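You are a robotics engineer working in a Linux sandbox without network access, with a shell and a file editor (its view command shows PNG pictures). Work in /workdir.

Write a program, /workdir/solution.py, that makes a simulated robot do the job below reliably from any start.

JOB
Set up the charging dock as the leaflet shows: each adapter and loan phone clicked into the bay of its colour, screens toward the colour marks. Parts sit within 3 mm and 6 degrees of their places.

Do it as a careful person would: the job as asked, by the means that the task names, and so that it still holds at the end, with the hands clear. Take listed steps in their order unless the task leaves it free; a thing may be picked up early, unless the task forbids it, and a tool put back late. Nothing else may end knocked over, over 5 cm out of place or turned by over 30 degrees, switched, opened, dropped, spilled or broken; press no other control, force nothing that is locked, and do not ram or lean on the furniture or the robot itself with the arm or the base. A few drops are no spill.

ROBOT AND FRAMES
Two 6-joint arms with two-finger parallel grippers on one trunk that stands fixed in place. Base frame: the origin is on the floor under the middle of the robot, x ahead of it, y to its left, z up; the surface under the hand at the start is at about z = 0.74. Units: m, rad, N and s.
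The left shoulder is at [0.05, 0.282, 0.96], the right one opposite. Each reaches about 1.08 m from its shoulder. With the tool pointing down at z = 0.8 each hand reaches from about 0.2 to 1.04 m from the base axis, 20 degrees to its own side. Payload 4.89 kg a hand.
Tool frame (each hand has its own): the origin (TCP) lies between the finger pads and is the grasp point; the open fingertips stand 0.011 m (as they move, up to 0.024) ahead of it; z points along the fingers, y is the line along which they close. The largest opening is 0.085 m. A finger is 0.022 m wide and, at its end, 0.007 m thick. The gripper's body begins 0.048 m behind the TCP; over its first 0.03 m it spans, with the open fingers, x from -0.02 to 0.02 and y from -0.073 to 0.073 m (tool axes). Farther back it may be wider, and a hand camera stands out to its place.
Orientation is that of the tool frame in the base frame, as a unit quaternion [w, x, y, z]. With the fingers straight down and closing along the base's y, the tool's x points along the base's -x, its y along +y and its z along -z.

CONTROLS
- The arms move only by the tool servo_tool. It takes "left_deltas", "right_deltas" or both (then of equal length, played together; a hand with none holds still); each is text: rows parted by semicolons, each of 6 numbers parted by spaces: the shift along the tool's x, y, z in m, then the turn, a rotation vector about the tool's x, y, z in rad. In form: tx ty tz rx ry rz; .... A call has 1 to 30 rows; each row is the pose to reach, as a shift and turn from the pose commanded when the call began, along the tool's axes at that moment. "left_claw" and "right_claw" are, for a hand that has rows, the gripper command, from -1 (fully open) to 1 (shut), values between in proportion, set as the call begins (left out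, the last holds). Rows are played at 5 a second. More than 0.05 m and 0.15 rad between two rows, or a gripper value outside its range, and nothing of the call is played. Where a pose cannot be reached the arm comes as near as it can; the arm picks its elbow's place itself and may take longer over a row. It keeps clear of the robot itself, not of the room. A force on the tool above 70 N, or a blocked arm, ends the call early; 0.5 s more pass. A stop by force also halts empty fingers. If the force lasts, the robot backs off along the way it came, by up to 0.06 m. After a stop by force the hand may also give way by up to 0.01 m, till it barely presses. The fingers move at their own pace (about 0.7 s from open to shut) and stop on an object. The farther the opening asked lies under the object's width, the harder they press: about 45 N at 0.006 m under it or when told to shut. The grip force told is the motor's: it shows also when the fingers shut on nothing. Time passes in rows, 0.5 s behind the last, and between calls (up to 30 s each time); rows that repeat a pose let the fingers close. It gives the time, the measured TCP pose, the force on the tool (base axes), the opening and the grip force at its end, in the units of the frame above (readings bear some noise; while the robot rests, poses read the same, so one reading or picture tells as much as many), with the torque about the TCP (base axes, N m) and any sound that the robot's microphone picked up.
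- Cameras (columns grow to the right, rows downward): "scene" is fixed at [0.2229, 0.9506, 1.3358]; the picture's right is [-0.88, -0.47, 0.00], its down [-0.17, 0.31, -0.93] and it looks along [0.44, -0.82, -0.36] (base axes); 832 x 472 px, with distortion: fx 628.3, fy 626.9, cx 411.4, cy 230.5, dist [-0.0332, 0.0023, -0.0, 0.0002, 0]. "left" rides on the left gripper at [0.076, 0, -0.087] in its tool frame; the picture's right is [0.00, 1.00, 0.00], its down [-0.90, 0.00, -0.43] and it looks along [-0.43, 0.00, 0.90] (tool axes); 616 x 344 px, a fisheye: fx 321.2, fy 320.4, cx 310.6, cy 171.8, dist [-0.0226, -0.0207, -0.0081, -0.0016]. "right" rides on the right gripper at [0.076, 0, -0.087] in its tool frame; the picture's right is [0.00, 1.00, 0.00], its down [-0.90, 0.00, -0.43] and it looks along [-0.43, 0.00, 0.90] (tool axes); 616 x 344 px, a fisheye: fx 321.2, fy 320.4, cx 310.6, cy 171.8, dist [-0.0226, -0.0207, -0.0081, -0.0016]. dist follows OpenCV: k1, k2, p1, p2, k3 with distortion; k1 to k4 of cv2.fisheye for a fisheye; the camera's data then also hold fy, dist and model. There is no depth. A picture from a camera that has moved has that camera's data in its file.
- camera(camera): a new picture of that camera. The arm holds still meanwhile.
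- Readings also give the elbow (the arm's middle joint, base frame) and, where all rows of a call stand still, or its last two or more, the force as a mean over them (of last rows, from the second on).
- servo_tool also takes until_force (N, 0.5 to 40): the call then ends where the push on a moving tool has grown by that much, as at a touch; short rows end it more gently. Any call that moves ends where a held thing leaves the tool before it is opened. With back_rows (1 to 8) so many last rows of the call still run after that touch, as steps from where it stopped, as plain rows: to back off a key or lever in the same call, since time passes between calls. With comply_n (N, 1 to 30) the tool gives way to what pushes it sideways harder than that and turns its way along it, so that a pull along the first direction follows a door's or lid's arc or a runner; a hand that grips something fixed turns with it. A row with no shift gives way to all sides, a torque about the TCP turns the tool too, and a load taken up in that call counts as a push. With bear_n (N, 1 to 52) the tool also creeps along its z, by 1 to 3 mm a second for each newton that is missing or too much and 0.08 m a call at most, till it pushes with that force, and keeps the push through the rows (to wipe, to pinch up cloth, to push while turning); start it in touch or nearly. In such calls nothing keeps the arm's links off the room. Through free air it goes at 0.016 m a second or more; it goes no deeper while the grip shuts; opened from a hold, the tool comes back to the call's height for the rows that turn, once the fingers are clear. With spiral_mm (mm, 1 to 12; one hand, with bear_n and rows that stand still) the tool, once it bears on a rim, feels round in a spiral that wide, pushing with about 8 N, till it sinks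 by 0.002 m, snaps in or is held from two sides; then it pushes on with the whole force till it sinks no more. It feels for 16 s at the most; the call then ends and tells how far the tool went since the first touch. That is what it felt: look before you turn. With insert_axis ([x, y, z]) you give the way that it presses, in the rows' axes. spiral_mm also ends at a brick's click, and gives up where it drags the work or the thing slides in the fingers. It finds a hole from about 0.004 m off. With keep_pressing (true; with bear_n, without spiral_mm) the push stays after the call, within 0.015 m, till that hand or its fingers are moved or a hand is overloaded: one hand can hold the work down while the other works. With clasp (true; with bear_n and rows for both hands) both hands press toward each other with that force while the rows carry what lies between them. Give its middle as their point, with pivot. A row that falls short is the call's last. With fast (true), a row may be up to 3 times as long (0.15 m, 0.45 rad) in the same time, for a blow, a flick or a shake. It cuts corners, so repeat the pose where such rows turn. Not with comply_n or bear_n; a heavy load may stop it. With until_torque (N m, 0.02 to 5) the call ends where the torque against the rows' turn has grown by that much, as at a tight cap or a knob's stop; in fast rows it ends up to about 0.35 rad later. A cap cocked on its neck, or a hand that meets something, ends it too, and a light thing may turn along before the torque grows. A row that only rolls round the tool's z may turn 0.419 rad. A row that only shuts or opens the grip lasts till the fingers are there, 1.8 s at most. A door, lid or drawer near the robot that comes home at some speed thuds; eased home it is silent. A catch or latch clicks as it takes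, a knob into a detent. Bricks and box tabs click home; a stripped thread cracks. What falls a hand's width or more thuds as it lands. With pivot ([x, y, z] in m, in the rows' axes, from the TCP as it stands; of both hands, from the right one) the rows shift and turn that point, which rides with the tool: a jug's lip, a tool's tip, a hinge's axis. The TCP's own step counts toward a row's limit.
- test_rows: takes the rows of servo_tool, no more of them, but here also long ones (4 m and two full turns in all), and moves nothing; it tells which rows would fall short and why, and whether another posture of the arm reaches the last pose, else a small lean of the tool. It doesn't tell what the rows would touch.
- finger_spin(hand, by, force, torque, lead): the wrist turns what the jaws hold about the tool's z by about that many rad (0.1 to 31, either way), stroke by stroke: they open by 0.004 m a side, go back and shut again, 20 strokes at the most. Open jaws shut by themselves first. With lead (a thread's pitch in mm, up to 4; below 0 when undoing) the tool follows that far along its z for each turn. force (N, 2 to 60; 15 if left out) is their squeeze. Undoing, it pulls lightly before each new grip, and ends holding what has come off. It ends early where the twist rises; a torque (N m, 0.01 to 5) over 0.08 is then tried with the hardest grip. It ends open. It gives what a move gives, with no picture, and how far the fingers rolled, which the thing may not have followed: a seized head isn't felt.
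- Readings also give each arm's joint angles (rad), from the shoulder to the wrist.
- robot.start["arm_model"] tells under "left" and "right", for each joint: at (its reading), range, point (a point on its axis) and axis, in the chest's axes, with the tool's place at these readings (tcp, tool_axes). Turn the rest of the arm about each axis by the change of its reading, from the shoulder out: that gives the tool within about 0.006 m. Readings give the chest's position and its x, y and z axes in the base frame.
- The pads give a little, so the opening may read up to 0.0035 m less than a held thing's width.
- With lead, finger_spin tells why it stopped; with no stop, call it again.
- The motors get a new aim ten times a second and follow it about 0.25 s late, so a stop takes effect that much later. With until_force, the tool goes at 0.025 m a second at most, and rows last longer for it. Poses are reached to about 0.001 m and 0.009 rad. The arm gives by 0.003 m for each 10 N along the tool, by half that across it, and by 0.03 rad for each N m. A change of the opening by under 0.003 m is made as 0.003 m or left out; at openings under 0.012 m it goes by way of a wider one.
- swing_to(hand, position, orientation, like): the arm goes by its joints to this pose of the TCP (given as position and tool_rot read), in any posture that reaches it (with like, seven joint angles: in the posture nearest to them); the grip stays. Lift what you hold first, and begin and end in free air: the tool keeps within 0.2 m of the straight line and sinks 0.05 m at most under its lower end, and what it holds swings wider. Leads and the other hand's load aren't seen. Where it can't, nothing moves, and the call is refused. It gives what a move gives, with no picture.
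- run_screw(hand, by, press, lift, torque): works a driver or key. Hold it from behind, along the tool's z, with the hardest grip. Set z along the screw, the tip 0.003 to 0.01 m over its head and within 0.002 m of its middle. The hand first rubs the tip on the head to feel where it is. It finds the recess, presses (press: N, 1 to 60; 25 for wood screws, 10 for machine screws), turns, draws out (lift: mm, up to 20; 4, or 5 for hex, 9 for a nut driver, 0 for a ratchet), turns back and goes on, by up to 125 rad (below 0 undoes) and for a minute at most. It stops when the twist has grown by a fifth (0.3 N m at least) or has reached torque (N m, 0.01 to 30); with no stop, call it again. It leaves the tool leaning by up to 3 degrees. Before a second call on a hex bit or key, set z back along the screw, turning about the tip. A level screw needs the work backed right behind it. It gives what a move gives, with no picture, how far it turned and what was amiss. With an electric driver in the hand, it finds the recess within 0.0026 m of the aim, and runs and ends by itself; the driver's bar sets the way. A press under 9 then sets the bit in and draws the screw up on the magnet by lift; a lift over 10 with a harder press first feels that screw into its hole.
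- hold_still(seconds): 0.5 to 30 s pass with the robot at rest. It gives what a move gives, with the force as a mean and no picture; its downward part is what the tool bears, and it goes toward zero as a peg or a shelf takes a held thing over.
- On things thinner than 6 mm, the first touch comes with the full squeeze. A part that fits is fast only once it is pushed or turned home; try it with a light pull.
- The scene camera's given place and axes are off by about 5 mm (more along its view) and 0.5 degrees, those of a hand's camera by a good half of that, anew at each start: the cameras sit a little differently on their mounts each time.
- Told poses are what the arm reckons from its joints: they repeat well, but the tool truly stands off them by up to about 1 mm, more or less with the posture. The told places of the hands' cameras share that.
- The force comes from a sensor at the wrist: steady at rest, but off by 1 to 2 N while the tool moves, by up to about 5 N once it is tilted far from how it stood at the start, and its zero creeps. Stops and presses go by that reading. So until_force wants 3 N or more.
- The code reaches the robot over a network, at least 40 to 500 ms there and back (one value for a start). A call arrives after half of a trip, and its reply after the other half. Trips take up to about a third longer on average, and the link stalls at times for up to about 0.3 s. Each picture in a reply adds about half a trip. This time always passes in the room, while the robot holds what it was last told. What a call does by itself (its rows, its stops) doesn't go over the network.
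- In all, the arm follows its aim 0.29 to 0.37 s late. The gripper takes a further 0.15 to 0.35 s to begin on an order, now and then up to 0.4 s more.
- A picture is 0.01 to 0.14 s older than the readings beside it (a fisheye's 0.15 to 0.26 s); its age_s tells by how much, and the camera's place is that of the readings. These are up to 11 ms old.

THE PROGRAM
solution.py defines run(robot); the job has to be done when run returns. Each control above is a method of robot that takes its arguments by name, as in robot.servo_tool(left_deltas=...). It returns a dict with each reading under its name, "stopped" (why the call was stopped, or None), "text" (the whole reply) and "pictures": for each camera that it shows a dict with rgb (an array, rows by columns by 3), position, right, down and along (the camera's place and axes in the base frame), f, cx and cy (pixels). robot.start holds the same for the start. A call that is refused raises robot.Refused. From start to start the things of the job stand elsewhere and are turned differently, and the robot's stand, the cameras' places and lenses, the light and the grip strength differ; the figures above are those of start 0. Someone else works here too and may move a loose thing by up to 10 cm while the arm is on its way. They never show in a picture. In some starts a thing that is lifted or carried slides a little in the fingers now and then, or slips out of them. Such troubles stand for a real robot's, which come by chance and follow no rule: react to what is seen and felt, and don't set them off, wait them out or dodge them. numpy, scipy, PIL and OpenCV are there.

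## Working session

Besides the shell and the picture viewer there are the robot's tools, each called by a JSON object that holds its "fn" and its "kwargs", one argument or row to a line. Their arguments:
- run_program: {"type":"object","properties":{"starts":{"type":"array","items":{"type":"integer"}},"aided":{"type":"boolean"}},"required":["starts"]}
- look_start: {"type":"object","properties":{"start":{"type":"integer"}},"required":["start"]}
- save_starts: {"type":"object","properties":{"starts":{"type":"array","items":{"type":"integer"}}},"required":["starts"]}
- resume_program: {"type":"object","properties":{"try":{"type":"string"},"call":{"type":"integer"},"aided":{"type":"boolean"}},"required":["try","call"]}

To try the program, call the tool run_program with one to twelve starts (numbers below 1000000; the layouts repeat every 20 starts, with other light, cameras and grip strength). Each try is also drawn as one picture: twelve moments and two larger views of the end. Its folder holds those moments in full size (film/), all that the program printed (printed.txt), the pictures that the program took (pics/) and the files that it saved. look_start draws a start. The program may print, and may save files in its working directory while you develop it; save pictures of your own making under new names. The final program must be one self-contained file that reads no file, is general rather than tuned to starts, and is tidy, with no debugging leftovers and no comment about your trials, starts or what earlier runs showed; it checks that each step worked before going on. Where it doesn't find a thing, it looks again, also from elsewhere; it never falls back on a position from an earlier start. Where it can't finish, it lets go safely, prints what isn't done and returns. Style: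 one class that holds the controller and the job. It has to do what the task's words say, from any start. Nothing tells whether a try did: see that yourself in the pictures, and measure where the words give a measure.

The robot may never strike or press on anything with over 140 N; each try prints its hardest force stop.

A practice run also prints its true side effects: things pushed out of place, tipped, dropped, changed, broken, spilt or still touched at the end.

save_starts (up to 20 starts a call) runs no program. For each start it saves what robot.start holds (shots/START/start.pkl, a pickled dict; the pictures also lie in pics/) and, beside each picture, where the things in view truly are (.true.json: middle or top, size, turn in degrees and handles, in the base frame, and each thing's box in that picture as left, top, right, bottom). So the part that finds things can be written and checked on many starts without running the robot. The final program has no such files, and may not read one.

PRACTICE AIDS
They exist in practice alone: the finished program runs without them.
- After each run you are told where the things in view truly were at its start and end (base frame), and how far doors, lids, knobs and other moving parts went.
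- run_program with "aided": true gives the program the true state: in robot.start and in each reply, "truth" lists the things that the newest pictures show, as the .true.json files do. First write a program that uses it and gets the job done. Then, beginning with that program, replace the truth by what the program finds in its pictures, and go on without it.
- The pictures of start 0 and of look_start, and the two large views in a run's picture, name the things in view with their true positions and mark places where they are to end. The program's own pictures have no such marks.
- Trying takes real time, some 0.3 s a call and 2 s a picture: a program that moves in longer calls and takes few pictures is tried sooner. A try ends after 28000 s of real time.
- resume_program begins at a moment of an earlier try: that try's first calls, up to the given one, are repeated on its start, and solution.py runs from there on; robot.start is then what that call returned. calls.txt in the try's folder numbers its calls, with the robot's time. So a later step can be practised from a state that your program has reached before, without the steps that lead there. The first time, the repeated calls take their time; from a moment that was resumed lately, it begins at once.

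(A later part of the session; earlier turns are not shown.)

```bash
cd /workdir && cat src/a_geom.py
```

```text
"""Set up the charging dock in the leaflet's order: adapters, back rests, loan phones.

Poses are 4x4 matrices in the base frame. A part's frame lies in the middle of its
foot, with x toward its back, y along its width and z up. The dock's frame lies on
its top, in the middle of the row of colour marks, with the same axes.
"""
from collections import Counter
from contextlib import suppress
from functools import cache
from itertools import product
from types import SimpleNamespace

import cv2
import numpy as np
from numpy.linalg import inv, norm
from scipy.optimize import least_squares
from scipy.spatial.transform import Rotation

MM = 0.001
DEG = np.pi / 180
SIDES = {"left": 1, "right": -1}
OTHER = {"left": "right", "right": "left"}
DOWN = np.diag([-1.0, 1.0, -1.0, 1.0])

ARM_BASE = np.array([0.06, 0.42, 0.96])
UPPER_ARM, FOREARM, ARM_OFFSET, WRIST, HAND = 0.425, 0.392, 0.134, 0.1, 0.242
WIDEST = 0.085
LIFT = 0.045
RELEASE = 0.008
LEAST_BITE = 1.4
NUDGES = ((0, 0), (-1.2, 0), (1.2, 0), (0, 1.5), (0, -1.5), (-2.4, 0), (2.4, 0), (0, 3), (0, -3))
MOST_MOVES, MOST_SETBACKS = 30, 5

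BENCH_Z = 0.74
BENCH_HALF = 0.43
DOCK_HEIGHT = 0.014
BAY_PITCH = 0.088
HOLDER_FLOOR = 0.012
HOLDER_SLOTS = (-0.072, -0.024, 0.024, 0.072)
REST_LEAN = -0.9 * DEG
LEAFLET_LEAN = 30 * DEG
GOOD_FIT, FAIR_FIT = 0.5, 0.33

# How far a fit may shift a part (x, y, z in mm) and turn it (about x, y, z in degrees).
ANYHOW = (4, 4, 4, 8, 8, 8)
STANDING = (3, 3, 0.1, 0.05, 0.05, 6)
FIXED = (2, 2, 0.5, 0.1, 0.1, 0.3)
GRIPPED = (0.3, 0.3, 0.05, 0.15, 0.05, 0.3)
SUNK = (0.4, 0.5, 2, 0.2, 0.4, 0.4)
SWUNG = (0.7, 0.5, 0.5, 0.2, 3, 0.4)
LOOSE = (1.2, 1, 3, 0.3, 5, 0.5)
GUIDED = (0.5, 0.5, 2, 0.1, 0.3, 1)

# The mix of red, green and blue in which each colour stands out against black.
COLOURS = {"red": (1.2, 0.0, -0.2), "yellow": (0.8, 0.6, -0.2),
           "green": (0.0, 1.6, -0.5), "white": (1.0, 0.4, 0.0)}

# seat: the foot's place in its bay; entry: how far over the seat the guide begins;
# hover: where, ahead of the seat and over it, the part is clear of all that stands in the bay;
# push: the force that sets it into the guide, short of the click.
KINDS = {
    "adapter": SimpleNamespace(size=np.array([10, 26, 17.3]) * MM, seat=(0.0255, 0.0),
                               entry=0.0093, hover=(0, 0.034), push=12, clicks=True),
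    "back rest": SimpleNamespace(size=np.array([4, 48, 76]) * MM, seat=(0.038, 0.0),
                                 entry=0.0133, hover=(0, 0.040), push=8, clicks=False),
    "phone": SimpleNamespace(size=np.array([9, 58, 124]) * MM, seat=(0.0255, 0.0175),
                             entry=0.0065, hover=(-0.02, 0.025), push=7, clicks=True),
}


# ---------------------------------------------------------------- geometry

def pose(x=0.0, y=0.0, z=0.0, yaw=0.0, pitch=0.0, roll=0.0):
    result = np.eye(4)
    result[:3, :3] = Rotation.from_euler("ZYX", [yaw, pitch, roll]).as_matrix()
    result[:3, 3] = x, y, z
    return result


def from_vector(vector):
    """Poses from rows of shift and rotation vector."""
    rows = np.reshape(vector, (-1, 6))
    result = np.tile(np.eye(4), (len(rows), 1, 1))
    result[:, :3, :3] = Rotation.from_rotvec(rows[:, 3:]).as_matrix()
    result[:, :3, 3] = rows[:, :3]
    return result.reshape(*np.shape(vector)[:-1], 4, 4)


def to_vector(frame):
    return np.r_[frame[:3, 3], Rotation.from_matrix(frame[:3, :3]).as_rotvec()]


def shifted(frame, x=0.0, y=0.0, z=0.0):
    result = frame.copy()
    result[:3, 3] += x, y, z
    return result


def upright(y, point):
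    """A frame at a point, with this y and with its z as steep as that allows."""
    result, x = pose(*point), np.array([y[1], -y[0], 0]) / np.hypot(y[0], y[1])
    result[:3, :3] = np.c_[x, y, np.cross(x, y)]
    return result


def between_pads(tool):
    return upright(tool[:3, 1], (tool @ pose(z=0.012))[:3, 3])


def raised(tool, height):
    """A tool pose moved up, the way that the fingers slide off what is between them."""
    return shifted(tool, *between_pads(tool)[:3, 2] * height)


def tilt_of(tool):
    return np.arccos(np.clip(-tool[2, 2], -1, 1))


def apply(frame, points):
    return np.asarray(points) @ np.swapaxes(frame[..., :3, :3], -1, -2) + frame[..., None, :3, 3]


def apart(first, second):
    """Distance and angle between two poses."""
    vector = to_vector(inv(first) @ second)
    return norm(vector[:3]), norm(vector[3:])


def span(reach, step):
    return np.arange(-round(reach / step), round(reach / step) + 1) * step


def offsets(x=(0,), y=(0,), z=(0,), roll=(0,), pitch=(0,), yaw=(0,)):
    return from_vector(list(product(x, y, z, roll, pitch, yaw)))


def box(frame, xs, ys, zs):
    """A box from its limits in mm, as the pose of its middle and its half sizes."""
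    limits = np.array([xs, ys, zs], float) * MM
    middle = shifted(np.eye(4), *limits.mean(1))
    return frame @ middle, np.abs(limits[:, 1] - limits[:, 0]) / 2


def box_distance(boxes, points):
    """Distance of each point from the nearest box, below zero inside one."""
    frames, halves = map(np.array, zip(*boxes))
    out = abs((points.reshape(-1, 3) - frames[:, None, :3, 3]) @ frames[:, :3, :3]) - halves[:, None]
    return (norm(np.maximum(out, 0), axis=-1) + np.minimum(out.max(-1), 0)).min(0).reshape(points.shape[:-1])


def box_points(frame, half, counts):
    return apply(frame, np.stack(np.meshgrid(*map(np.linspace, -half, half, counts)), -1).reshape(-1, 3))


def first_hit(boxes, eye, ways, grow):
    """How many times its length each way from the eye goes before it meets a box."""
    result = np.full(len(ways), np.inf)
    for frame, half in boxes:
        start = (eye - frame[:3, 3]) @ frame[:3, :3]
        way = frame[:3, :3].T @ ways.T + 1e-12
        low, high = (-half - grow - start)[:, None] / way, (half + grow - start)[:, None] / way
        enter, leave = np.minimum(low, high).max(0), np.maximum(low, high).min(0)
        result = np.where((enter < leave) & (leave > 0), np.minimum(result, enter), result)
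    return result


# ---------------------------------------------------------------- arms

def mirrored(hand, frames):
    """The right arm is the mirror image of the left one."""
    flip = np.diag([1.0, SIDES[hand], 1.0, 1.0])
    return flip @ frames @ flip


def posture(hand, tool):
    """Swing, shoulder, elbow and the wrist's pitch, roll and turn for a tool pose."""
    tool = mirrored(hand, tool)
    x, y, z = tool[:3, 3] - HAND * tool[:3, 2] - ARM_BASE
    out = np.sqrt(max(x * x + y * y - ARM_OFFSET ** 2, 0))
    swing = np.arctan2(y, x) + np.arctan2(ARM_OFFSET, out)
    pitch, roll, turn = Rotation.from_matrix((pose(yaw=-swing) @ tool @ DOWN)[:3, :3]).as_euler("YXZ")
    out, z = out - WRIST * np.cos(pitch), z + WRIST * np.sin(pitch)
    elbow = np.arccos(np.clip((out * out + z * z - UPPER_ARM ** 2 - FOREARM ** 2) / (2 * UPPER_ARM * FOREARM), -1, 1))
    shoulder = np.arctan2(out, z) - np.arctan2(FOREARM * np.sin(elbow), UPPER_ARM + FOREARM * np.cos(elbow))
    return np.array([swing, shoulder, elbow, pitch, roll, turn])


def in_reach(angles, margin=0.0):
    _, _, elbow, pitch, roll, turn = abs(angles)
    return 0.22 + 3 * margin < elbow < 2.5 - margin and turn < 3.05 - margin / 2 and max(pitch, roll) < 1.3 - margin


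def home(hand):
    return pose(0.42, 0.38 * SIDES[hand], 1.06) @ DOWN


@cache
def parked(hand):
    return box(home(hand), (-55, 160), (-80, 80), (-320, 25))


def arm_shape(hand, postures):
    """For each posture, the tool's pose and points along the middle of the forearm and the wrist."""
    swing, shoulder, elbow, pitch, roll, turn = postures.T
    upright = np.array([0.0, 0.0, 1.0])
    outward = np.stack([np.cos(swing), np.sin(swing), 0 * swing], -1)

    def link(length, angle):
        return length * (np.sin(angle)[:, None] * outward + np.cos(angle)[:, None] * upright)

    joints = np.cumsum([ARM_BASE + link(UPPER_ARM, shoulder), link(FOREARM, shoulder + elbow),
                        ARM_OFFSET * np.cross(outward, upright), link(WRIST, pitch + 90 * DEG)], 0)
    turns = Rotation.from_euler("z", swing[:, None]) * Rotation.from_euler("YXZ", postures[:, 3:])
    tools = from_vector(np.c_[joints[-1], turns.as_rotvec()]) @ DOWN @ pose(z=HAND)
    joints = [*joints, joints[-1] + 0.06 * tools[:, :3, 2]]
    points = np.concatenate([np.linspace(a, b, 5, axis=1)[:, 1:] for a, b in zip(joints, joints[1:])], 1)
    return mirrored(hand, tools), points * (1, SIDES[hand], 1)


def stride(first, second):
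    """About how far the hand's parts move between two poses."""
    distance, angle = apart(first, second)
    return max(distance, 0.3 * angle)


def sweep(hand, first, last, step):
    """Evenly spaced postures from one to another, the tool moving by a step at the most."""
    tools = arm_shape(hand, np.linspace(first, last, 6))[0]
    count = int(5 * max(map(stride, tools, tools[1:])) / step) + 1
    return np.linspace(first, last, count + 1)[1:]


def ways_up(hand, tool):
    """Lists of postures that lead up from a tool pose, the shortest first."""
    start, over, shoulder = posture(hand, tool), posture(hand, shifted(tool, z=0.08)), np.eye(6)[1]
    ways = [[start]] + [[start, start - rise * shoulder] for rise in (0.06, 0.12, 0.2, 0.32, 0.5)]
    return ways + [[start, over, over - 0.2 * shoulder]] if in_reach(over) else ways


def clearance(hand, postures, spheres, boxes):
    """For each posture, how far the arm and the spheres on its tool stay from the boxes and the parked hand."""
    boxes = [*boxes, parked(OTHER[hand])]
    tools, arm = arm_shape(hand, postures)
    points = np.concatenate([apply(tools, spheres[:, :3]), arm], 1)
    return (box_distance(boxes, points) - np.r_[spheres[:, 3], np.full(arm.shape[1], 0.055)]).min(1)


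def access(hand, tool, gap, boxes):
    """The cost of coming down to a tool pose; infinite where the hand can't."""
    if tilt_of(tool) > 62 * DEG or abs(tool[2, 1]) > 0.75 or tool[2, 0] < -0.75:
        return np.inf
    postures = np.array([posture(hand, tool), posture(hand, raised(tool, LIFT))])
    if not all(in_reach(angles, 0.03) for angles in postures):
        return np.inf
    room = clearance(hand, np.linspace(*postures, 4), hand_spheres(gap), boxes)
    if room.min() < 0.001 or room[-1] < 0.007:
        return np.inf
    return (max(0, 0.004 - room.min()) / 0.002 + 3 * max(0, 0.6 - postures[:, 2].min())
            + 0.1 * abs(postures[0, 5]) + tilt_of(tool) / (30 * DEG) + 0.5 - SIDES[hand] * tool[1, 3])


def line(start, goal, step):
    count = max(1, int(np.ceil(stride(start, goal) / step)))
    return start @ from_vector(np.outer(np.arange(1, count + 1) / count, to_vector(inv(start) @ goal)))


def eye_pose(target, distance, yaw=0, pitch=25):
    """The tool's pose at which its camera looks at a point, so many degrees off the vertical."""
    sight = pose(*target, yaw * DEG, -pitch * DEG)
    return sight @ pose(z=distance, pitch=25.4 * DEG) @ DOWN @ pose(-0.076, 0, 0.087)


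# ---------------------------------------------------------------- shapes

def part_boxes(kind, frame):
    depth, width, height = KINDS[kind].size / MM
    boxes = [box(frame, (-depth / 2, depth / 2), (-width / 2, width / 2), (0, height))]
    if kind == "adapter":
        boxes.append(box(frame, (-1.3, 1.3), (-4.2, 4.2), (height, 24)))
    if kind == "back rest":
        boxes.append(box(frame, (-7, -2), (-18, 18), (34, 66)))
    return boxes


def part_points(kind, frame):
    return np.vstack([box_points(*piece, counts) for piece, counts in zip(part_boxes(kind, frame), ((2, 4, 7), (2, 2, 2)))])


def middle_of(kind, frame):
    return part_boxes(kind, frame)[0][0][:3, 3]


def misfit(kind, first, second):
    """How far a part's points lie apart between two poses."""
    return norm(part_points(kind, first) - part_points(kind, second), axis=1)


def set_on(kind, attitude, x, y, z):
    """The pose of a part in this attitude that rests on the level z with its middle over x, y."""
    middle = middle_of(kind, attitude)
    return shifted(attitude, x - middle[0], y - middle[1], z - part_points(kind, attitude)[:, 2].min())


def holder_boxes(frame):
    return [box(frame, (-95, 95), (-41, 41), (-12, 0))] + [
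        box(frame @ pose(x), (-11, 11), (-34, 34), (0, 22)) for x in HOLDER_SLOTS]


def dock_boxes(dock):
    boxes = [box(dock, (-15, 69), (-186, 186), (-14, 0))]
    for y in (np.arange(4) - 1.5) * BAY_PITCH / MM:
        boxes += [box(dock, (18.2, 32.8), (y - 15.3, y + 15.3), (0, 9)),
                  box(dock, (33.4, 42.6), (y - 26.6, y + 26.6), (0, 13))]
    return boxes


def leaflet_boxes(frame):
    return [box(frame @ pose(pitch=LEAFLET_LEAN), (-2, 20), (-214, 214), (0, 310)),
            box(frame, (0, 180), (-214, 214), (0, 6)), box(frame, (90, 180), (-214, 214), (0, 160))]


def room_boxes(dock):
    """The wall and the two neighbouring work places with their cards."""
    return [box(dock, (285, 400), (-1000, 1000), (-14, 1000)),
            box(dock, (-360, 400), (400, 1000), (-60, -17)),
            box(dock, (-360, 400), (-1000, -400), (-60, -17)),
            box(dock, (-360, 400), (470, 1000), (-14, 40)),
            box(dock, (-142, 20), (-1000, -440), (-14, 100)),
            box(dock, (10, 400), (-1000, -450), (-14, 400)),
            box(dock, (30, 400), (530, 1000), (-14, 300))]


def tip_length(gap):
    """How far the fingertips stand ahead of the TCP at this opening."""
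    return 0.011 + 0.94 * (np.sqrt(0.05715 ** 2 - (gap / 2 - 0.0049) ** 2) - 0.043)


def finger_boxes(tool, gap):
    half, tip = gap / 2 / MM, tip_length(gap) / MM
    boxes = [box(tool, (-21, 21), (-80, 80), (-100, -46))]
    for side in (1, -1):
        boxes += [box(tool, (-12, 12), (side * (half + 0.8), side * (half + 15)), (tip - 40, tip + 1)),
                  box(tool, (-21, 21), (side * (half - 2), side * (half + 38)), (-50, tip - 35))]
    return boxes


@cache
def hand_spheres(gap):
    """Rows of x, y, z and radius that cover the gripper and its camera, in the tool frame."""
    half, tip = gap / 2 / MM, tip_length(gap) / MM
    rows = [(0, 0, -105, 46), (0, 0, -135, 46), (0, 0, -170, 48), (82, 0, -100, 28), (55, 0, -112, 16)]
    for side in (1, -1):
        rows += [(x, side * (half + y), tip, 0) for x in (-11, -5.5, 0, 5.5, 11) for y in (0.5, 7)]
        rows += [(x, side * (half + 7), tip - z, 6.5) for x in (-5, 5) for z in (10, 18, 26, 34)]
        rows += [(x, side * (half + 9), tip - 46, 10) for x in (-11, 11)]
        rows += [(0, side * y, z, 13) for y, z in np.linspace((half + 23, tip - 48), (61, -80), 5)]
        rows.append((0, side * 28, -70, 24))
    return np.array(rows) * MM


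def twins(kind, frame):
    """The poses in which a part looks the same: an adapter has no front."""
    return [frame, frame @ pose(yaw=np.pi)] if kind == "adapter" else [frame]


def end_over_end(kind):
    return pose(z=KINDS[kind].size[2], roll=np.pi)


def squared(grasp, planned):
    """A grasp after the shutting fingers have centred and squared the part."""
    change = to_vector(planned @ inv(grasp))
    axis = planned[:3, 1]
    return inv(from_vector(np.r_[change[:3] - axis * (axis @ change[:3]), axis * (axis @ change[3:])])) @ planned


def bites(piece, axis, tips):
    """For poses of the fingertips, how many mm a box reaches in from the pads' rims; none if it meets the palm."""
    frame, half = piece
    counts = np.where(np.eye(3)[axis], 1, np.ceil(6 * np.sqrt(2 * half / MM))).astype(int)
    side = apply(inv(tips), box_points(frame, half, counts)) / MM
    across, along = abs(side[..., 0]), -side[..., 2]
    return np.minimum(11 - across, along).max(-1) * ~((across < 20) & (along > 38)).any(-1)


def grip(kind, yaw, tilt, x, z, cost):
    """A way to hold a part, with the middle of the fingertips at x, z (mm) in its frame turned by yaw."""
    axis = 0 if yaw % 180 else 1
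    width, tips = KINDS[kind].size[axis], pose(yaw=yaw * DEG) @ pose(x * MM, 0, z * MM, pitch=-tilt * DEG) @ DOWN
    return SimpleNamespace(grasp=tips @ pose(z=-tip_length(width)), width=width, cost=cost,
                           bite=bites(part_boxes(kind, pose())[0], axis, tips))


@cache
def firm_grips(kind):
    """Deep grips across the width of an upright part, with the camera before its front."""
    if kind == "adapter":
        return [grip(kind, yaw, *row) for yaw in (0, 180) for row in ((0, -6.5, 5.5, 0), (15, -1, 8.5, 1), (30, 2, 11, 1))]
    top = KINDS[kind].size[2] / MM
    return [grip(kind, 0, tilt, 11 * np.sin(tilt * DEG), top - 16 - 11 * np.cos(tilt * DEG), 0)
            for tilt in range(0, 61, 10)]


@cache
def other_grips(kind):
    """Grips from all sides, some with only a corner of the pads, so that the fingers stay off what the part lies on."""
    depth, width, height = KINDS[kind].size / MM
    grips = []
    for yaw, tilt in product(range(0, 360, 90), range(-165, 181, 15)):
        sin, cos = np.sin(tilt * DEG), np.cos(tilt * DEG)
        half = (width if yaw % 180 else depth) / 2
        deep = min(half, 18 - half) - 11 * abs(cos)
        xs = [np.sign(sin) * (deep + over) for over in (-1.2, 3.5, 9)] if tilt % 180 else (0, 8, -8)
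        zs = [z + 11 * abs(sin) for z in (1.3, 4, 10)] if kind == "adapter" else (0.3 * height, 0.65 * height, height - 24)
        for x, z in product(xs, (height / 2, *zs)):
            way = grip(kind, yaw, tilt, x, z, 2 + abs(z - height / 2) / 30)
            if way.bite > LEAST_BITE:
                way.cost += 12 / way.bite
                grips.append(way)
    return grips


def tight_grips(kind, frame, boxes):
    """For each axis of a part as it lies and each lean of the hand, the fullest grips that the things round it allow."""
    pieces, grips = part_boxes(kind, frame), []
    near = [piece for piece in boxes if box_distance([piece], part_points(kind, frame)).min() < 0.05]
    for piece, axis, sign, tilt in product(pieces[:1 + (kind == "adapter")], range(3), (1, -1), range(-60, 61, 15)):
        middle, half = piece
        width = 2 * half[axis]
        if abs(middle[2, axis]) > 0.75 or width > WIDEST - 0.006:
            continue
        level = upright(sign * middle[:3, axis], middle[:3, 3])
        x, _, z = abs(level[:3, :3].T @ middle[:3, :3]) @ half
        places = offsets(np.linspace(-x - 0.009, x + 0.009, 15), z=np.arange(max(-z, z - 0.03), z + 0.009, 0.0007))
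        tips = level @ places @ pose(pitch=-tilt * DEG) @ DOWN
        tools, depths = tips @ pose(z=-tip_length(width)), bites(piece, axis, tips)
        costs = abs(places[:, 0, 3]) / 0.03 + 12 / np.maximum(depths, LEAST_BITE) + (width < 0.004)
        spheres = np.vstack([hand_spheres(width), hand_spheres(width + 0.006)])
        spheres = spheres[spheres[:, 2] > -0.05]
        others = near + [other for other in pieces if other is not piece]
        free = np.flatnonzero(depths > LEAST_BITE)
        room = (box_distance(others, apply(tools[free], spheres[:, :3])) - spheres[:, 3]).min(1)
        costs[free] += np.maximum(0, 0.003 - room) / 0.002
        grips += [SimpleNamespace(grasp=inv(frame) @ tools[k], width=width, bite=depths[k], cost=costs[k])
                  for k in sorted(free[room > 0.0011], key=costs.item)[:3]]
    return grips


def touches(kind):
    """Ways to set the tips of the nearly shut fingers on a part's top."""
    return [SimpleNamespace(width=0.009, cost=0, grasp=pose(0, 0, KINDS[kind].size[2], yaw, -tilt * DEG) @ DOWN
                            @ pose(-0.011 * (tilt > 0), 0, -tip_length(0.015)))
            for tilt in (0, 15, 30) for yaw in (0, np.pi)]


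@cache
def part_skin(kind):
    """Points strewn over a part's surface, and their outward normals."""
    faces = [(frame, half, sign * np.eye(3)[axis], half.prod() / half[axis])
             for frame, half in part_boxes(kind, np.eye(4))[:2 if kind == "adapter" else 1]
             for axis, sign in product(range(3), (1, -1))]
    total, rows = sum(face[3] for face in faces), []
    for frame, half, normal, area in faces:
        spread = np.outer(np.arange(round(240 * area / total)) + len(rows), (0.8192, 0.671, 0.5497)) % 1 * 2 - 1
        rows += [np.r_[point, normal] for point in apply(frame, np.where(normal, normal, spread) * half)]
    return np.hsplit(np.array(rows), 2)


def edge(start, end, mix=(0, 0, 0), step=3.0):
    """Rows of point, direction and colour mix along an edge given in mm.

    With a mix, the picture must be brighter in it on the edge's left side.
    """
    start, end = np.array(start, float), np.array(end, float)
    length = norm(end - start)
    way = (end - start) / length
    along = np.linspace(1.8, length - 1.8, max(2, round(length / step)))
    return np.array([np.r_[(start + way * a) * MM, way, mix] for a in along])


def outline(corners, mix=(0, 0, 0), step=3.0):
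    return np.vstack([edge(a, b, mix, step) for a, b in zip(corners, corners[1:] + corners[:1])])


def mark_edges(bays):
    return np.vstack([outline([(-8, y / MM - 27, 0), (8, y / MM - 27, 0), (8, y / MM + 27, 0),
                               (-8, y / MM + 27, 0)], COLOURS[colour], 4) for colour, y in bays.items()])


@cache
def part_edges(kind, colour):
    if kind == "phone":
        case = -np.array(COLOURS[colour])
        return np.vstack([
            outline([(-4.5, 15, 96), (-4.5, -15, 96), (-4.5, -15, 108), (-4.5, 15, 108)], COLOURS["white"]),
            edge((-4.5, 20, 4), (-4.5, -20, 4), case), edge((-4.5, -26.5, 10), (-4.5, -26.5, 114), case, 5),
            edge((-4.5, -20, 120), (-4.5, 20, 120), case), edge((-4.5, 26.5, 114), (-4.5, 26.5, 10), case, 5),
            outline([(4.5, 4.4 * np.cos(a) - 16.5, 4.4 * np.sin(a) + 109.7) for a in np.arange(6) * 60 * DEG], case),
            outline([(4.5, -29, 0), (4.5, 29, 0), (4.5, 29, 124), (4.5, -29, 124)], step=6)])
    x, y, z = KINDS[kind].size / MM / (2, 2, 1) - ((0.18, 0.25, 0) if kind == "adapter" else (0, 0, 0))
    corners = [(-x, -y), (x, -y), (x, y), (-x, y)]
    step = 2 if kind == "adapter" else 4
    edges = [outline([(*c, level) for c in corners], step=step) for level in (0.25, z)]
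    edges += [edge((*c, 0), (*c, z), step=2 * step) for c in corners]
    if kind == "adapter":
        edges.append(outline([(-1.1, -4.2, 24), (1.1, -4.2, 24), (1.1, 4.2, 24), (-1.1, 4.2, 24)], step=2))
        edges += [edge((0, side, 17), (0, side, 25), step=1) for side in (-4.2, 4.2)]
    if kind == "back rest":
        dark = (-0.6, -0.6, -0.6)
        edges += [edge((-7, 18, 34), (-7, -18, 34), dark, 4), edge((-7, -18, 34), (-7, -18, 66), dark, 4),
                  edge((-2, -18, 73), (-2, 18, 73), step=4), edge((-7, 18, 66), (-7, 18, 34), dark, 4)]
    return np.vstack(edges)
```

```bash
cd /workdir && cat src/b_vis.py; cat dev/lg.py dev/ov.py
```

```text
# ---------------------------------------------------------------- vision
DEBUG = []

def white_samples(picture):
    """The tints of some bright, nearly colourless pixels."""
    pixels = cv2.blur(np.asarray(picture["rgb"], np.float32), (5, 5))[::8, ::8].reshape(-1, 3)
    high, low = pixels.max(1), pixels.min(1)
    pixels = pixels[(low > 0.7 * high) & (high > 120) & (high < 250) & (pixels[:, 0] > 0.87 * pixels[:, 2])]
    pixels = pixels[np.argsort(pixels.max(1))[len(pixels) // 2:]]
    return pixels / pixels.mean(1, keepdims=True)


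def make_view(picture, tool, gap, mount, tint):
    """A hand camera's picture without its tint, with its pose, its colour masks and its gradients."""
    told = np.eye(4)
    u, _, vt = np.linalg.svd(np.array([picture[k] for k in ("right", "down", "along")], float).T)
    told[:3, :3], told[:3, 3] = u @ vt, picture["position"]
    image = np.asarray(picture["rgb"] / tint, np.float32)
    smooth = cv2.GaussianBlur(image, (0, 0), 0.8)
    hue, sat, val = cv2.split(cv2.cvtColor(smooth / 255, cv2.COLOR_RGB2HSV))
    blue = (hue > 200) & (hue < 232) & (sat > 0.42) & (val > 0.2)
    light = np.median(val[blue]) if blue.sum() > 500 else 0.8
    masks = {"bench": blue & (val > 0.5 * light),
             "red": ((hue > 325) | (hue < 14)) & (sat > 0.27) & (val > 0.2),
             "yellow": (hue > 38) & (hue < 70) & (sat > 0.22) & (val > 0.3),
             "green": (hue > 95) & (hue < 180) & (sat > 0.2) & (val > 0.2),
             "white": (sat < 0.2) & (val > 0.68 * light),
             "wood": (hue > 18) & (hue < 40) & (sat > 0.28) & (val > 0.18)}
    slopes = np.stack([cv2.Sobel(smooth, -1, *order, scale=1 / 8) for order in ((1, 0), (0, 1))], -1)
    return SimpleNamespace(told=told, frame=told @ mount, image=image, masks=masks,
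                           slopes=slopes, fingers=finger_boxes(tool, gap), lens=np.array(picture["dist"]),
                           focal=np.array([picture["f"], picture["fy"]]),
                           centre=np.array([picture["cx"], picture["cy"]]))


def lens_scale(view, angle):
    return np.polyval(np.r_[view.lens[::-1], 1], np.minimum(angle, 1.2) ** 2)


def project(view, points):
    local = (points - view.frame[:3, 3]) @ view.frame[:3, :3]
    radius = np.hypot(local[..., 0], local[..., 1]) + 1e-12
    angle = np.arctan2(radius, local[..., 2])
    return local[..., :2] * (angle * lens_scale(view, angle) / radius)[..., None] * view.focal + view.centre


def sight_lines(view, pixels):
    flat = (np.asarray(pixels, float) - view.centre) / view.focal
    angle = radius = norm(flat, axis=-1, keepdims=True) + 1e-12
    for _ in range(10):
        angle = radius / lens_scale(view, angle)
    return np.concatenate([flat * np.sin(angle) / radius, np.cos(angle)], -1) @ view.frame[:3, :3].T


def on_level(view, pixels, z):
    """Where the pixels' lines of sight meet the level z."""
    rays = sight_lines(view, pixels)
    return view.frame[:3, 3] + rays * (z - view.frame[2, 3]) / np.minimum(rays[..., 2:], -0.01)


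def in_picture(view, pixels):
    size = np.array(view.image.shape[1::-1])
    return ((pixels > 5) & (pixels < size - 6)).all(-1) & (norm(pixels - view.centre, axis=-1) < 0.49 * size[0])


def in_sight(view, points, boxes=()):
    eye = view.frame[:3, 3]
    free = first_hit(view.fingers + list(boxes), eye, points - eye, -0.4 * MM) >= 1
    return free & in_picture(view, project(view, points))


def lookup(array, pixels):
    index = np.clip(np.rint(pixels).astype(int), 0, np.array(array.shape[1::-1]) - 1)
    return array[index[..., 1], index[..., 0]]


def blobs(view, colour, z):
    """Middle, length and width of each patch of a colour, taken to lie at the level z."""
    mask = cv2.morphologyEx(view.masks[colour].astype(np.uint8), cv2.MORPH_OPEN, np.ones((2, 2), np.uint8))
    for contour in cv2.findContours(mask, cv2.RETR_LIST, cv2.CHAIN_APPROX_NONE)[0]:
        if len(contour) >= 12:
            middle, sides, _ = cv2.minAreaRect(on_level(view, contour[:, 0] - 1, z)[:, :2].astype(np.float32))
            yield np.r_[middle, z], max(sides), min(sides)


def edge_pixels(view, frames, edges):
    """Where edges fall in the picture, and the unit normals toward their left side."""
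    pixels = project(view, apply(frames, edges[:, :3]))
    way = project(view, apply(frames, edges[:, :3] + 1e-4 * edges[:, 3:6])) - pixels
    way /= norm(way, axis=-1, keepdims=True) + 1e-12
    return pixels, way[..., ::-1] * (1, -1)


def contrast(change, mix):
    return np.where(mix.any(-1), np.maximum((change * mix).sum(-1), 0), norm(change, axis=-1))


def edge_strength(view, slopes, frames, edges):
    """From 0 to 1, how plainly the picture has each edge."""
    pixels, normals = edge_pixels(view, frames, edges)
    slopes = lookup(slopes, pixels)
    across = contrast(np.einsum("...ck,...k->...c", slopes, normals), edges[:, 6:])
    along = norm(np.einsum("...ck,...k->...c", slopes, normals[..., ::-1] * (1, -1)), axis=-1)
    return across / (across + 2 * along + 12)


def best_try(views, frame, tries, edges, boxes):
    """Of some tries round a pose, the one whose edges lie best on edges in the pictures."""
    scores = [edge_strength(view, view.slopes, frame @ tries, edges[in_sight(view, apply(frame, edges[:, :3]), boxes)])
              for view in views]
    return frame @ tries[np.hstack(scores).sum(1).argmax()]


def find_edges(view, frame, edges, reach):
    """The nearest strong step across each edge: its pixel, its normal and its strength."""
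    pixels, normals = edge_pixels(view, frame, edges)
    steps = span(reach + 2.5, 0.25)
    line = pixels[:, None] + normals[:, None] * steps[:, None]
    way = normals[:, None, ::-1] * (1, -1)
    profile = np.mean([cv2.remap(view.image, (line + k * way).astype(np.float32), None, cv2.INTER_LINEAR)
                       for k in range(-2, 3)], 0)
    strength, steps = contrast(profile[:, 4:] - profile[:, :-4], edges[:, None, 6:]), steps[2:-2]
    peaks = (strength >= np.roll(strength, 1, 1)) & (strength >= np.roll(strength, -1, 1)) & (abs(steps) <= reach)
    best = np.argmax(strength * peaks * np.exp(-(steps / reach) ** 2), 1)
    peak = (strength * peaks)[np.arange(len(best)), best]
    weight = np.maximum(strength - 0.6 * peak[:, None], 0) * (abs(steps - steps[best, None]) <= 1.5)
    shift = (weight * steps).sum(1) / (weight.sum(1) + 1e-9)
    return pixels + normals * shift[:, None], normals, peak


def fit_edges(views, frame, edges, boxes, slack, reaches=(3, 2, 1.5)):
    """Draw a pose onto the pictures' edges, within a slack.

    Returns the pose, the share of the edges in sight that were found, and how many were in sight.
    """
    slack = np.asarray(slack) * np.repeat([MM, DEG], 3)
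    shown = [(view, edges[in_sight(view, apply(frame, edges[:, :3]), boxes)]) for view in views]
    shown = [(view, some) for view, some in shown if len(some)]
    if sum(len(some) for _, some in shown) < 15:
        return frame, 0.0, 0

    def misses(change):
        trial = frame @ from_vector(change * slack)
        return np.concatenate([((project(view, apply(trial, some[:, :3])) - pixels) * normals).sum(1)
                               for (view, some), (pixels, normals, _) in zip(shown, found)])

    change = np.zeros(6)
    for reach in reaches:
        found = [find_edges(view, frame @ from_vector(change * slack), some, reach) for view, some in shown]
        strength = np.concatenate([peak for _, _, peak in found])
        miss = misses(change)
        slope = np.array([(misses(change + 0.01 * axis) - miss) / 0.01 for axis in np.eye(6)]).T
        for _ in range(6):
            weight = np.clip((strength - 3) / 12, 0, 1) / (1 + (3 * miss / reach) ** 2)
            step = -np.linalg.solve(slope.T * weight @ slope + np.eye(6), slope.T @ (weight * miss) + change)
            change, miss = change + step, miss + slope @ step
    return frame @ from_vector(change * slack), np.mean((abs(miss) < 0.9) & (strength > 5)), len(miss)


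def find_dock(view):
    """The dock's pose and each colour's place along it, from four marks in an even row."""
    marks = [[middle for middle, length, width in blobs(view, colour, BENCH_Z + DOCK_HEIGHT)
              if abs(length - 0.056) < 0.011 and abs(width - 0.018) < 0.009] for colour in COLOURS]
    for row in map(np.array, product(*marks)):
        places = (np.argsort(np.argsort(row[:, 1])) - 1.5) * BAY_PITCH
        way = places @ row / norm(places @ row)
        if norm(row - row.mean(0) - np.outer(places, way), axis=1).max() < 0.008:
            return pose(*row.mean(0), yaw=np.arctan2(-way[0], way[1])), dict(zip(COLOURS, places))
    return None


def fit_mount(views, dock, edges):
    """How a camera truly sits on its hand, and the dock's pose, from several views of the marks."""
    slack = np.r_[4 * MM, 4 * MM, 6 * MM, [0.5 * DEG] * 3, 0.02, 0.02, 0.02 * MM, 0.1 * DEG, 0.1 * DEG, 0.1]

    def place(change):
        for view in views:
            view.frame = view.told @ from_vector(change[:6] * slack[:6])
        return dock @ from_vector(change[6:12] * slack[6:])

    def misses(change):
        points = apply(place(change), edges[:, :3])
        return np.concatenate([((project(view, points) - pixels) * normals).sum(1)[good] + change[12]
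                               for view, pixels, normals, good in found] + [change])

    change = np.zeros(13)
    for reach in (12, 8, 4, 2):
        frame, found = place(change), []
        for view in views:
            pixels, normals, peak = find_edges(view, frame, edges, reach)
            found.append((view, pixels, normals, (peak > 12) & in_sight(view, apply(frame, edges[:, :3]))))
        change = least_squares(misses, change, loss="soft_l1", f_scale=0.5).x
    return from_vector(change[:6] * slack[:6]), place(change), np.median(abs(misses(change)))


def find_footprints(views, dock, z, colour, inside, yaws, count):
    """Poses at the level z where a patch of this colour and shape is ringed by bare bench.

    inside is a picture of the shape, 2 mm a cell: 1 in it, -1 on bare bench, 0 where either may be.
    """
    xs, ys = np.arange(-0.30, 0.40, 0.002), span(0.6, 0.002)
    cells = apply(dock, np.stack(np.meshgrid(xs, ys, [z - dock[2, 3]], indexing="ij"), -1).reshape(-1, 3))
    seen, bare, coloured = np.zeros((3, len(cells)))
    for view in views:
        pixels, shown = project(view, cells), in_sight(view, cells)
        seen += shown
        bare += shown & lookup(view.masks["bench"], pixels)
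        coloured += shown & lookup(view.masks[colour], pixels)
    evidence = np.where(bare > 0.2 * seen, -1, coloured > 0.2 * seen).astype(np.float32).reshape(len(xs), -1)
    middle = (np.array(inside.shape[::-1]) - 1) / 2
    scores = np.array([cv2.filter2D(evidence, -1, cv2.warpAffine(
        inside, cv2.getRotationMatrix2D(tuple(middle), yaw / DEG, 1), inside.shape[::-1]),
        borderType=cv2.BORDER_CONSTANT) for yaw in yaws]) / abs(inside).sum()
    scores[:, :, abs(ys) > 0.46] = 0
    frames = []
    while len(frames) < count and scores.max() > 0.45:
        k, i, j = np.unravel_index(scores.argmax(), scores.shape)
        frames.append(dock @ pose(xs[i], ys[j], z - dock[2, 3], yaws[k]))
        scores[:, np.hypot(xs[:, None] - xs[i], ys - ys[j]) < 0.12] = 0
    return frames


def find_holders(views, dock):
    x, y = np.abs(np.meshgrid(span(120, 2), span(120, 2), indexing="ij"))
    inside = 2.0 * ((x < 95) & (y < 39)) - ((x < 107) & (y < 51))
    inside[(abs(y - 39) < 2) & (x < 95)] = 0
    return find_footprints(views, dock, BENCH_Z + HOLDER_FLOOR, "wood", inside.astype(np.float32),
                           span(88, 2) * DEG, 2)


def find_leaflet(views, dock):
    """The middle of the leaflet's lower edge."""
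    x, y = np.meshgrid(span(80, 2), span(240, 2), indexing="ij")
    inside = 2.0 * ((x > 0) & (x < 24) & (abs(y) < 210)) - ((x > -14) & (x < 24) & (abs(y) < 234))
    return find_footprints(views, dock, BENCH_Z, "white", inside.astype(np.float32), span(14, 1) * DEG, 1)


def new_part(kind, colour, frame=None, racked=False):
    return SimpleNamespace(kind=kind, colour=colour, frame=frame, racked=racked, bay=None)


def name_of(part):
    return f"{part.colour} {part.kind}" if part.colour else part.kind


def match(views, part, frame, boxes, slack, tries=np.eye(4)[None], pivot=None, **options):
    """Fit a part to the pictures, from the best of some tries round a pose. Tries and slack count from the pivot."""
    pivot = frame if pivot is None else pivot
    inner = inv(pivot) @ frame
    edges = part_edges(part.kind, part.colour)
    edges = np.c_[apply(inner, edges[:, :3]), edges[:, 3:6] @ inner[:3, :3].T, edges[:, 6:]]
    best = best_try(views, pivot, tries, edges, boxes + part_boxes(part.kind, frame))
    best, quality, count = fit_edges(views, best, edges, boxes + part_boxes(part.kind, best @ inner), slack, **options)
    return SimpleNamespace(frame=best @ inner, quality=quality, weight=count * (quality - 0.4))


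def share(views, points, *colours, boxes=()):
    """How often the points that are in sight show one of the colours."""
    hits = np.concatenate([np.any([lookup(view.masks[colour], project(view, points)) for colour in colours], 0)
                           [in_sight(view, points, boxes)] for view in views])
    return hits.sum() / max(len(hits), len(points) / 2)


def top_points(kind, frame):
    return apply(frame, np.array(list(product((-0.2, 0.2), (-0.38, -0.28, 0.28, 0.38), [1]))) * KINDS[kind].size)


def is_gone(views, frame, half):
    """Whether the bench shows through a box."""
    return share(views, box_points(frame, np.maximum(half - 0.005, 0), (7, 5, 3)), "bench") > 0.1


def find_racked(views, holder):
    """The phones and back rests that stand in a holder."""
    slots = [holder @ pose(x) for x in HOLDER_SLOTS]
    tries = offsets(span(0.006, 0.001), span(0.0045, 0.0015))
    for slot in slots:
        colour = max(COLOURS, key=lambda colour: share(views, top_points("phone", slot), colour))
        for part in (new_part("phone", colour, slot, True), new_part("back rest", None, slot @ pose(pitch=REST_LEAN), True)):
            boxes = holder_boxes(holder) + [part_boxes(part.kind, other)[0] for other in slots if other is not slot]
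            fit = match(views, part, part.frame, boxes, STANDING, tries)
            part.frame = fit.frame
            face = box_points(*box(fit.frame, (-2, -2), (-15, 15), (35, 65)), (1, 4, 4))
            filled = (share(views, top_points("phone", fit.frame), colour) if part.colour
                      else 1 - share(views, face, "bench", "wood"))
            if DEBUG: DEBUG.append((part, fit.quality, filled, filled))
            if fit.quality > FAIR_FIT and filled > 0.5:
                yield part
                break


def explain(view, scenery):
    """Note in a view which sort of known thing each pixel should show, and how far off that is."""
    rows, columns = view.image.shape[:2]
    pixels = np.stack(np.meshgrid(np.arange(0.5, columns, 2), np.arange(0.5, rows, 2)), -1)
    rays, eye = sight_lines(view, pixels.reshape(-1, 2)), view.frame[:3, 3]
    scenery = dict(scenery, other=scenery["other"] + view.fingers)
    depths = {sort: first_hit(boxes, eye, rays, 0.002 * np.array([1, 1, sort == "other"]))
              .reshape(pixels.shape[:2]).repeat(2, 0).repeat(2, 1)[:rows, :columns] for sort, boxes in scenery.items()}
    inside = in_picture(view, np.stack(np.meshgrid(range(columns), range(rows)), -1))
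    view.depth = np.min(list(depths.values()), 0, initial=2) * inside
    view.shows = {sort: depth == view.depth for sort, depth in depths.items() if sort != "other"}
    bright, dim = cv2.blur(view.image.max(-1), (3, 3)), cv2.blur(view.image.min(-1), (3, 3))
    view.masks["dock"] = (bright < 1.35 * np.median(np.r_[80, bright[view.shows["dock"]]])) & (bright - dim < 35)


def evidence(view, part):
    """How much each pixel of an explained view speaks for a stray part (up to 1) or against it (-1)."""
    colour = part.colour or "white"
    unlike = set(view.shows) - ({colour} if part.kind == "adapter" else {colour, "dock", "white"})
    bare = view.masks["bench"] | np.any([view.masks[sort] & view.shows[sort] for sort in unlike], 0)
    own = view.masks[colour] & np.any([shown for sort, shown in view.shows.items() if sort != colour], 0)
    dark = view.masks["dock"] & view.shows["dock"]
    strange = (view.shows["bench"] | view.shows["wood"] | view.shows["dock"]) * (0.3 if part.kind == "adapter" else 1)
    return cv2.GaussianBlur(np.select([bare, own, dark], [-1, 1, -0.2], strange).astype(np.float32), (0, 0), 1)


def support(view, signs, points):
    """The evidence at points in space; none outside the picture or behind known things."""
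    pixels = project(view, points)
    return lookup(signs, pixels) * (norm(points - view.frame[:3, 3], axis=-1) < lookup(view.depth, pixels) + 0.006)


def find_spots(views, part, dock, boxes, count):
    """The likeliest places of a stray part: where the views agree on something unknown."""
    axes = np.arange(-0.19, 0.28, 0.004), span(BENCH_HALF, 0.004), np.array([-9, -1, 7, 15, 27, 40]) * MM
    cells = apply(dock, np.stack(np.meshgrid(*axes, indexing="ij"), -1))
    signs = np.array([support(view, evidence(view, part), cells) for view in views])
    agreed = np.maximum(signs.sum(0) / (1.5 + (signs != 0).sum(0)), 0)
    agreed[agreed > 0.1] *= box_distance(boxes, cells[agreed > 0.1]) > 0.002
    scores = cv2.GaussianBlur(agreed, (0, 0), KINDS[part.kind].size[1] / 0.016)
    for _ in range(count):
        spot = cells.reshape(-1, 3)[scores.argmax()]
        if DEBUG: DEBUG.append((spot, scores.max()))
        yield spot
        scores[norm(cells - spot, axis=-1) < 0.05] = 0


def search_silhouettes(views, part, spot, boxes, level):
    """The few poses near a spot whose silhouettes cover the evidence best: flat on a level, or with none, anyhow."""
    size, (points, normals) = KINDS[part.kind].size, part_skin(part.kind)
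    foot, random = pose(z=-size[2] / 2), np.random.default_rng(0)
    rim = outline([size / MM * (0, y, z) / 2 for y, z in ((-1, -1), (1, -1), (1, 1), (-1, 1))], step=size[1] / MM / 5)
    clues = [(view, evidence(view, part), 2 * cv2.blur(view.slopes.reshape(*view.depth.shape, 6), (5, 5))
              .reshape(view.slopes.shape)) for view in views]
    near = [piece for piece in boxes if box_distance([piece], spot) < norm(size) + 0.05]

    def scores(frames):
        skin, total = apply(frames @ foot, points), 0
        outward = normals @ np.swapaxes(frames[..., :3, :3], -1, -2)
        for view, sign, slopes in clues:
            way = view.frame[:3, 3] - skin
            total += (np.maximum((outward * way).sum(-1), 0) / norm(way, axis=-1) * support(view, sign, skin)).mean(-1)
            if part.kind != "adapter":
                total += 0.3 * edge_strength(view, slopes, frames, rim).mean(-1)
        return total / len(views) + 50 * np.minimum(box_distance(near, skin[..., ::6, :]) + MM, 0).mean(-1)

    free = np.array([1, 1, 0, 0, 0, 1] if level else [1] * 6)
    frames = from_vector(random.normal(0, np.repeat([0.13 * norm(size), 2], 3), (1800, 6)) * free + np.r_[spot, 0, 0, 0])
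    if level:
        frames = frames @ ([pose(), pose(pitch=90 * DEG), pose(roll=90 * DEG)] * 600)
        frames[:, 2, 3] = level + abs(frames[:, 2, :3]) @ size / 2
    frames = frames[np.argsort(-np.concatenate([scores(some) for some in np.split(frames, 3)]))]
    for count, scale in zip(np.geomspace(30, 3, 18).round().astype(int), np.geomspace(0.3, 0.02, 18)):
        steps = random.normal(0, scale, (count, 7 * free.sum(), 6)) * np.repeat([0.3 * norm(size), 1], 3)
        steps *= free * (random.random(steps.shape) < 0.5)
        steps[:, 0] = 0
        trials = from_vector(steps) @ frames[:count, None]
        trials[..., :3, 3] = frames[:count, None, :3, 3] + steps[..., :3]
        values = scores(trials)
        frames = trials[np.arange(count), values.argmax(1)][np.argsort(-values.max(1))]
    if DEBUG: DEBUG.append(('sil', values.max(1), frames @ foot))
    return frames @ foot


def pad_shade(views, frame, boxes):
    """How bright a back rest is where its pad should be, against the same place at its other end."""
    pad = [(-7, y) for y in (-12, 0, 12)] + [(x, y) for x in (-6.3, -5.6) for y in (-18, 18)]
    pad = np.array([(x, y, z) for x, y in pad for z in range(45, 64, 2)]) * MM
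    shades = []
    for trial in (frame, frame @ end_over_end("back rest")):
        points, hiding = apply(trial, pad), boxes + part_boxes("back rest", trial)
        shades.append(np.concatenate([lookup(view.image, project(view, points[in_sight(view, points, hiding)]))[:, 2]
                                      for view in views]))
    return np.median(shades[0] + 5) / np.median(shades[1] + 5) if min(map(len, shades)) > 5 else 1


def colour_of(views, kind, frame, boxes):
    """The colour that a part's narrow sides show; white if they show no other."""
    points, normals = part_skin(kind)
    points, boxes = apply(frame, points[normals[:, 0] == 0]), boxes + part_boxes(kind, frame)
    return max(COLOURS, key=lambda colour: 0.1 if colour == "white" else share(views, points, colour, boxes=boxes))


def find_stray(views, part, spot, boxes, seats):
    """The pose of a part near a spot, or None. To lie flat or stand in a seat is likelier than to lean."""
    flips = [flip @ pose(yaw=yaw) for flip in (pose(), end_over_end(part.kind)) for yaw in (0, np.pi)]
    starts, fits = [(seat, GUIDED) for seat in seats], []
    for level in (BENCH_Z, BENCH_Z + DOCK_HEIGHT, None):
        for frame, flip in product(search_silhouettes(views, part, spot, boxes, level), flips):
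            starts.append((set_on(part.kind, frame @ flip, *middle_of(part.kind, frame)[:2], level), STANDING)
                          if level else (frame @ flip, ANYHOW))
    for frame, slack in starts:
        pivot = frame if slack is GUIDED else pose(*middle_of(part.kind, frame))
        tries = offsets(span(0.006, 0.001), span(0.006, 0.001)) if slack is STANDING else offsets()
        fit = match(views, part, frame, boxes, slack, tries, pivot, reaches=(7, 5, 3, 2, 1.5)[2 * (slack is STANDING):])
        fit.weight *= 1 if slack is ANYHOW else 1.3
        if DEBUG: DEBUG.append(('fit', slack, fit))
        if fit.quality > GOOD_FIT and fit.frame[2, 2] > -0.9:
            fits.append(fit)
    fits = [fit for fit in fits if part.colour in (None, colour_of(views, part.kind, fit.frame, boxes))]
    if not fits:
        return None
    frame = max(fits, key=lambda fit: fit.weight).frame
    if part.kind == "back rest" and pad_shade(views, frame, boxes) > 1:
        return frame @ end_over_end(part.kind)
    return frame
import sys,time,pickle,glob,os; sys.path.insert(0,'dev')
from final import *
np.set_printoptions(precision=2,suppress=True,linewidth=190)
def vec(T): return to_vector(T)*np.repeat([1000,1/DEG],3)
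def load(run):
    L=pickle.load(open(f'runs/{run}/log.pkl','rb'))
    F=sorted([f for f in glob.glob(f'runs/{run}/pics/*.png') if '/000_' not in f],key=lambda f:int(os.path.basename(f).split('_')[0]))
    assert 0<=len(F)-len(L)<=3,(len(F),len(L)); F=F[len(F)-len(L):]
    for e,f in zip(L,F): e['file']=f
    if 'tint' not in L[0]:
        T={h:np.median(np.vstack([white_samples({'rgb':cv2.imread(e['file'])[...,::-1]}) for e in [e for e in L if e['hand']==h][:8]]),0) for h in SIDES}
        for e in L: e['tint']=T[e['hand']]
    return L
def view(e,mount=None):
    p=dict(e['pic']); p['rgb']=cv2.imread(e['file'])[...,::-1]
    return make_view(p,e['tool'],e['gap'],e['mount'] if mount is None else mount,e['tint'])
def job(e):
    j=DockJob(SimpleNamespace(start={})); j.dock,j.bays,j.holders,j.leaflets=e['dock'],e['bays'],e['holders'],e['leaflets']
    j.parts=[SimpleNamespace(**{'racked':p['kind']!='adapter',**p}) for p in e['parts']]; j.hand=h=e['hand']; j.mounts[h]=e['mount']
    j.held=j.parts[e['held'][0]] if e['held'] else None; j.grasp=e['grasp']
    j.state={h+'_position':e['tool'][:3,3],h+'_tool_rot':np.roll(Rotation.from_matrix(e['tool'][:3,:3]).as_quat(),1),h+'_finger_gap':e['gap']}
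    return j
def crop(v,frame,edges,boxes,txt='',S=480,gain=1.3,zoom=1.25,gamma=1):
    P3=apply(frame,edges[:,:3]); P=project(v,P3); ok=in_sight(v,P3,boxes)
    c=(P.min(0)+P.max(0))/2; ext=max((P.max(0)-P.min(0)).max()*zoom,40); s=S/ext
    A=np.array([[-s,0,S/2+s*c[0]],[0,-s,S/2+s*c[1]]])
    im=cv2.warpAffine(np.clip((v.image[...,::-1]/255*gain)**gamma*255,0,255).astype(np.uint8),A,(S,S),flags=cv2.INTER_CUBIC)
    for p in P[ok]: cv2.circle(im,tuple(np.rint(A@np.r_[p,1]).astype(int)),1,(255,0,255),-1)
    cv2.putText(im,txt,(5,15),0,.5,(0,255,255),1)
    return im
def sheet(ims,cols,f='dev/a.png'):
    ims=list(ims)
    while len(ims)%cols: ims.append(ims[0]*0)
    cv2.imwrite(f,np.vstack([np.hstack(ims[i:i+cols]) for i in range(0,len(ims),cols)]))

def mounts_of(L): return {h:([e for e in L if e['hand']==h][-1]['mount']) for h in SIDES}
def truth_of(es,name):
    out=[]
    for e in es:
        for x in e['truth'] or []:
            if x['name'].endswith(name) and all(norm(np.array(x['centre'])-o['centre'])>.004 for o in out): out.append(x)
    return out
def centre(kind,frame): return apply(frame,[[-.0025*(kind=='back rest'),0,{'a':.012,'b':.038,'p':.062}[kind[0]]]])[0]

def stray_case(run,n):
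    L=load(run); i=[i for i,e in enumerate(L) if e['n']==n][0]; e=L[i]; k,kind,colour,spot,frame=e['stray']
    j=job(e); V=[view(x) for x in L[i-k+1:i+1]]
    for v in V: explain(v,j.scenery())
    return j,V,new_part(kind,colour,frame),spot,L[i-k+1:i+1]
from lg import *
# ov.py run kind n1 n2 ... : overlay the believed pose (as in the next log entry) on pictures
run,kind=sys.argv[1],{'a':'adapter','b':'back rest','p':'phone'}[sys.argv[2]]
L=load(run); ims=[]
for n in map(int,sys.argv[3:]):
    i=min(range(len(L)),key=lambda i:abs(L[i]['n']-n)); e=L[i]; j=job(e); v=view(e)
    st=next((x['stray'] for x in L[i:i+6] if 'stray' in x),None) if 'search' in e['tag'] else None
    if st: p=new_part(st[1],st[2],st[4] if st[4] is not None else pose(*st[3])@pose(z=-KINDS[kind].size[2]/2))
    else: p=j.held or min([p for p in j.parts if p.kind==kind],key=lambda p:norm(middle_of(kind,p.frame)-(e['tool']@pose(z=.04))[:3,3]))
    ims.append(crop(v,p.frame,part_edges(kind,p.colour),j.obstacles(p)+part_boxes(kind,p.frame),f"{e['n']} {e['tag'][-1]}",S=400,gain=1.1,zoom=1.4))
sheet(ims,min(4,len(ims)) if len(ims)!=6 else 3)
```

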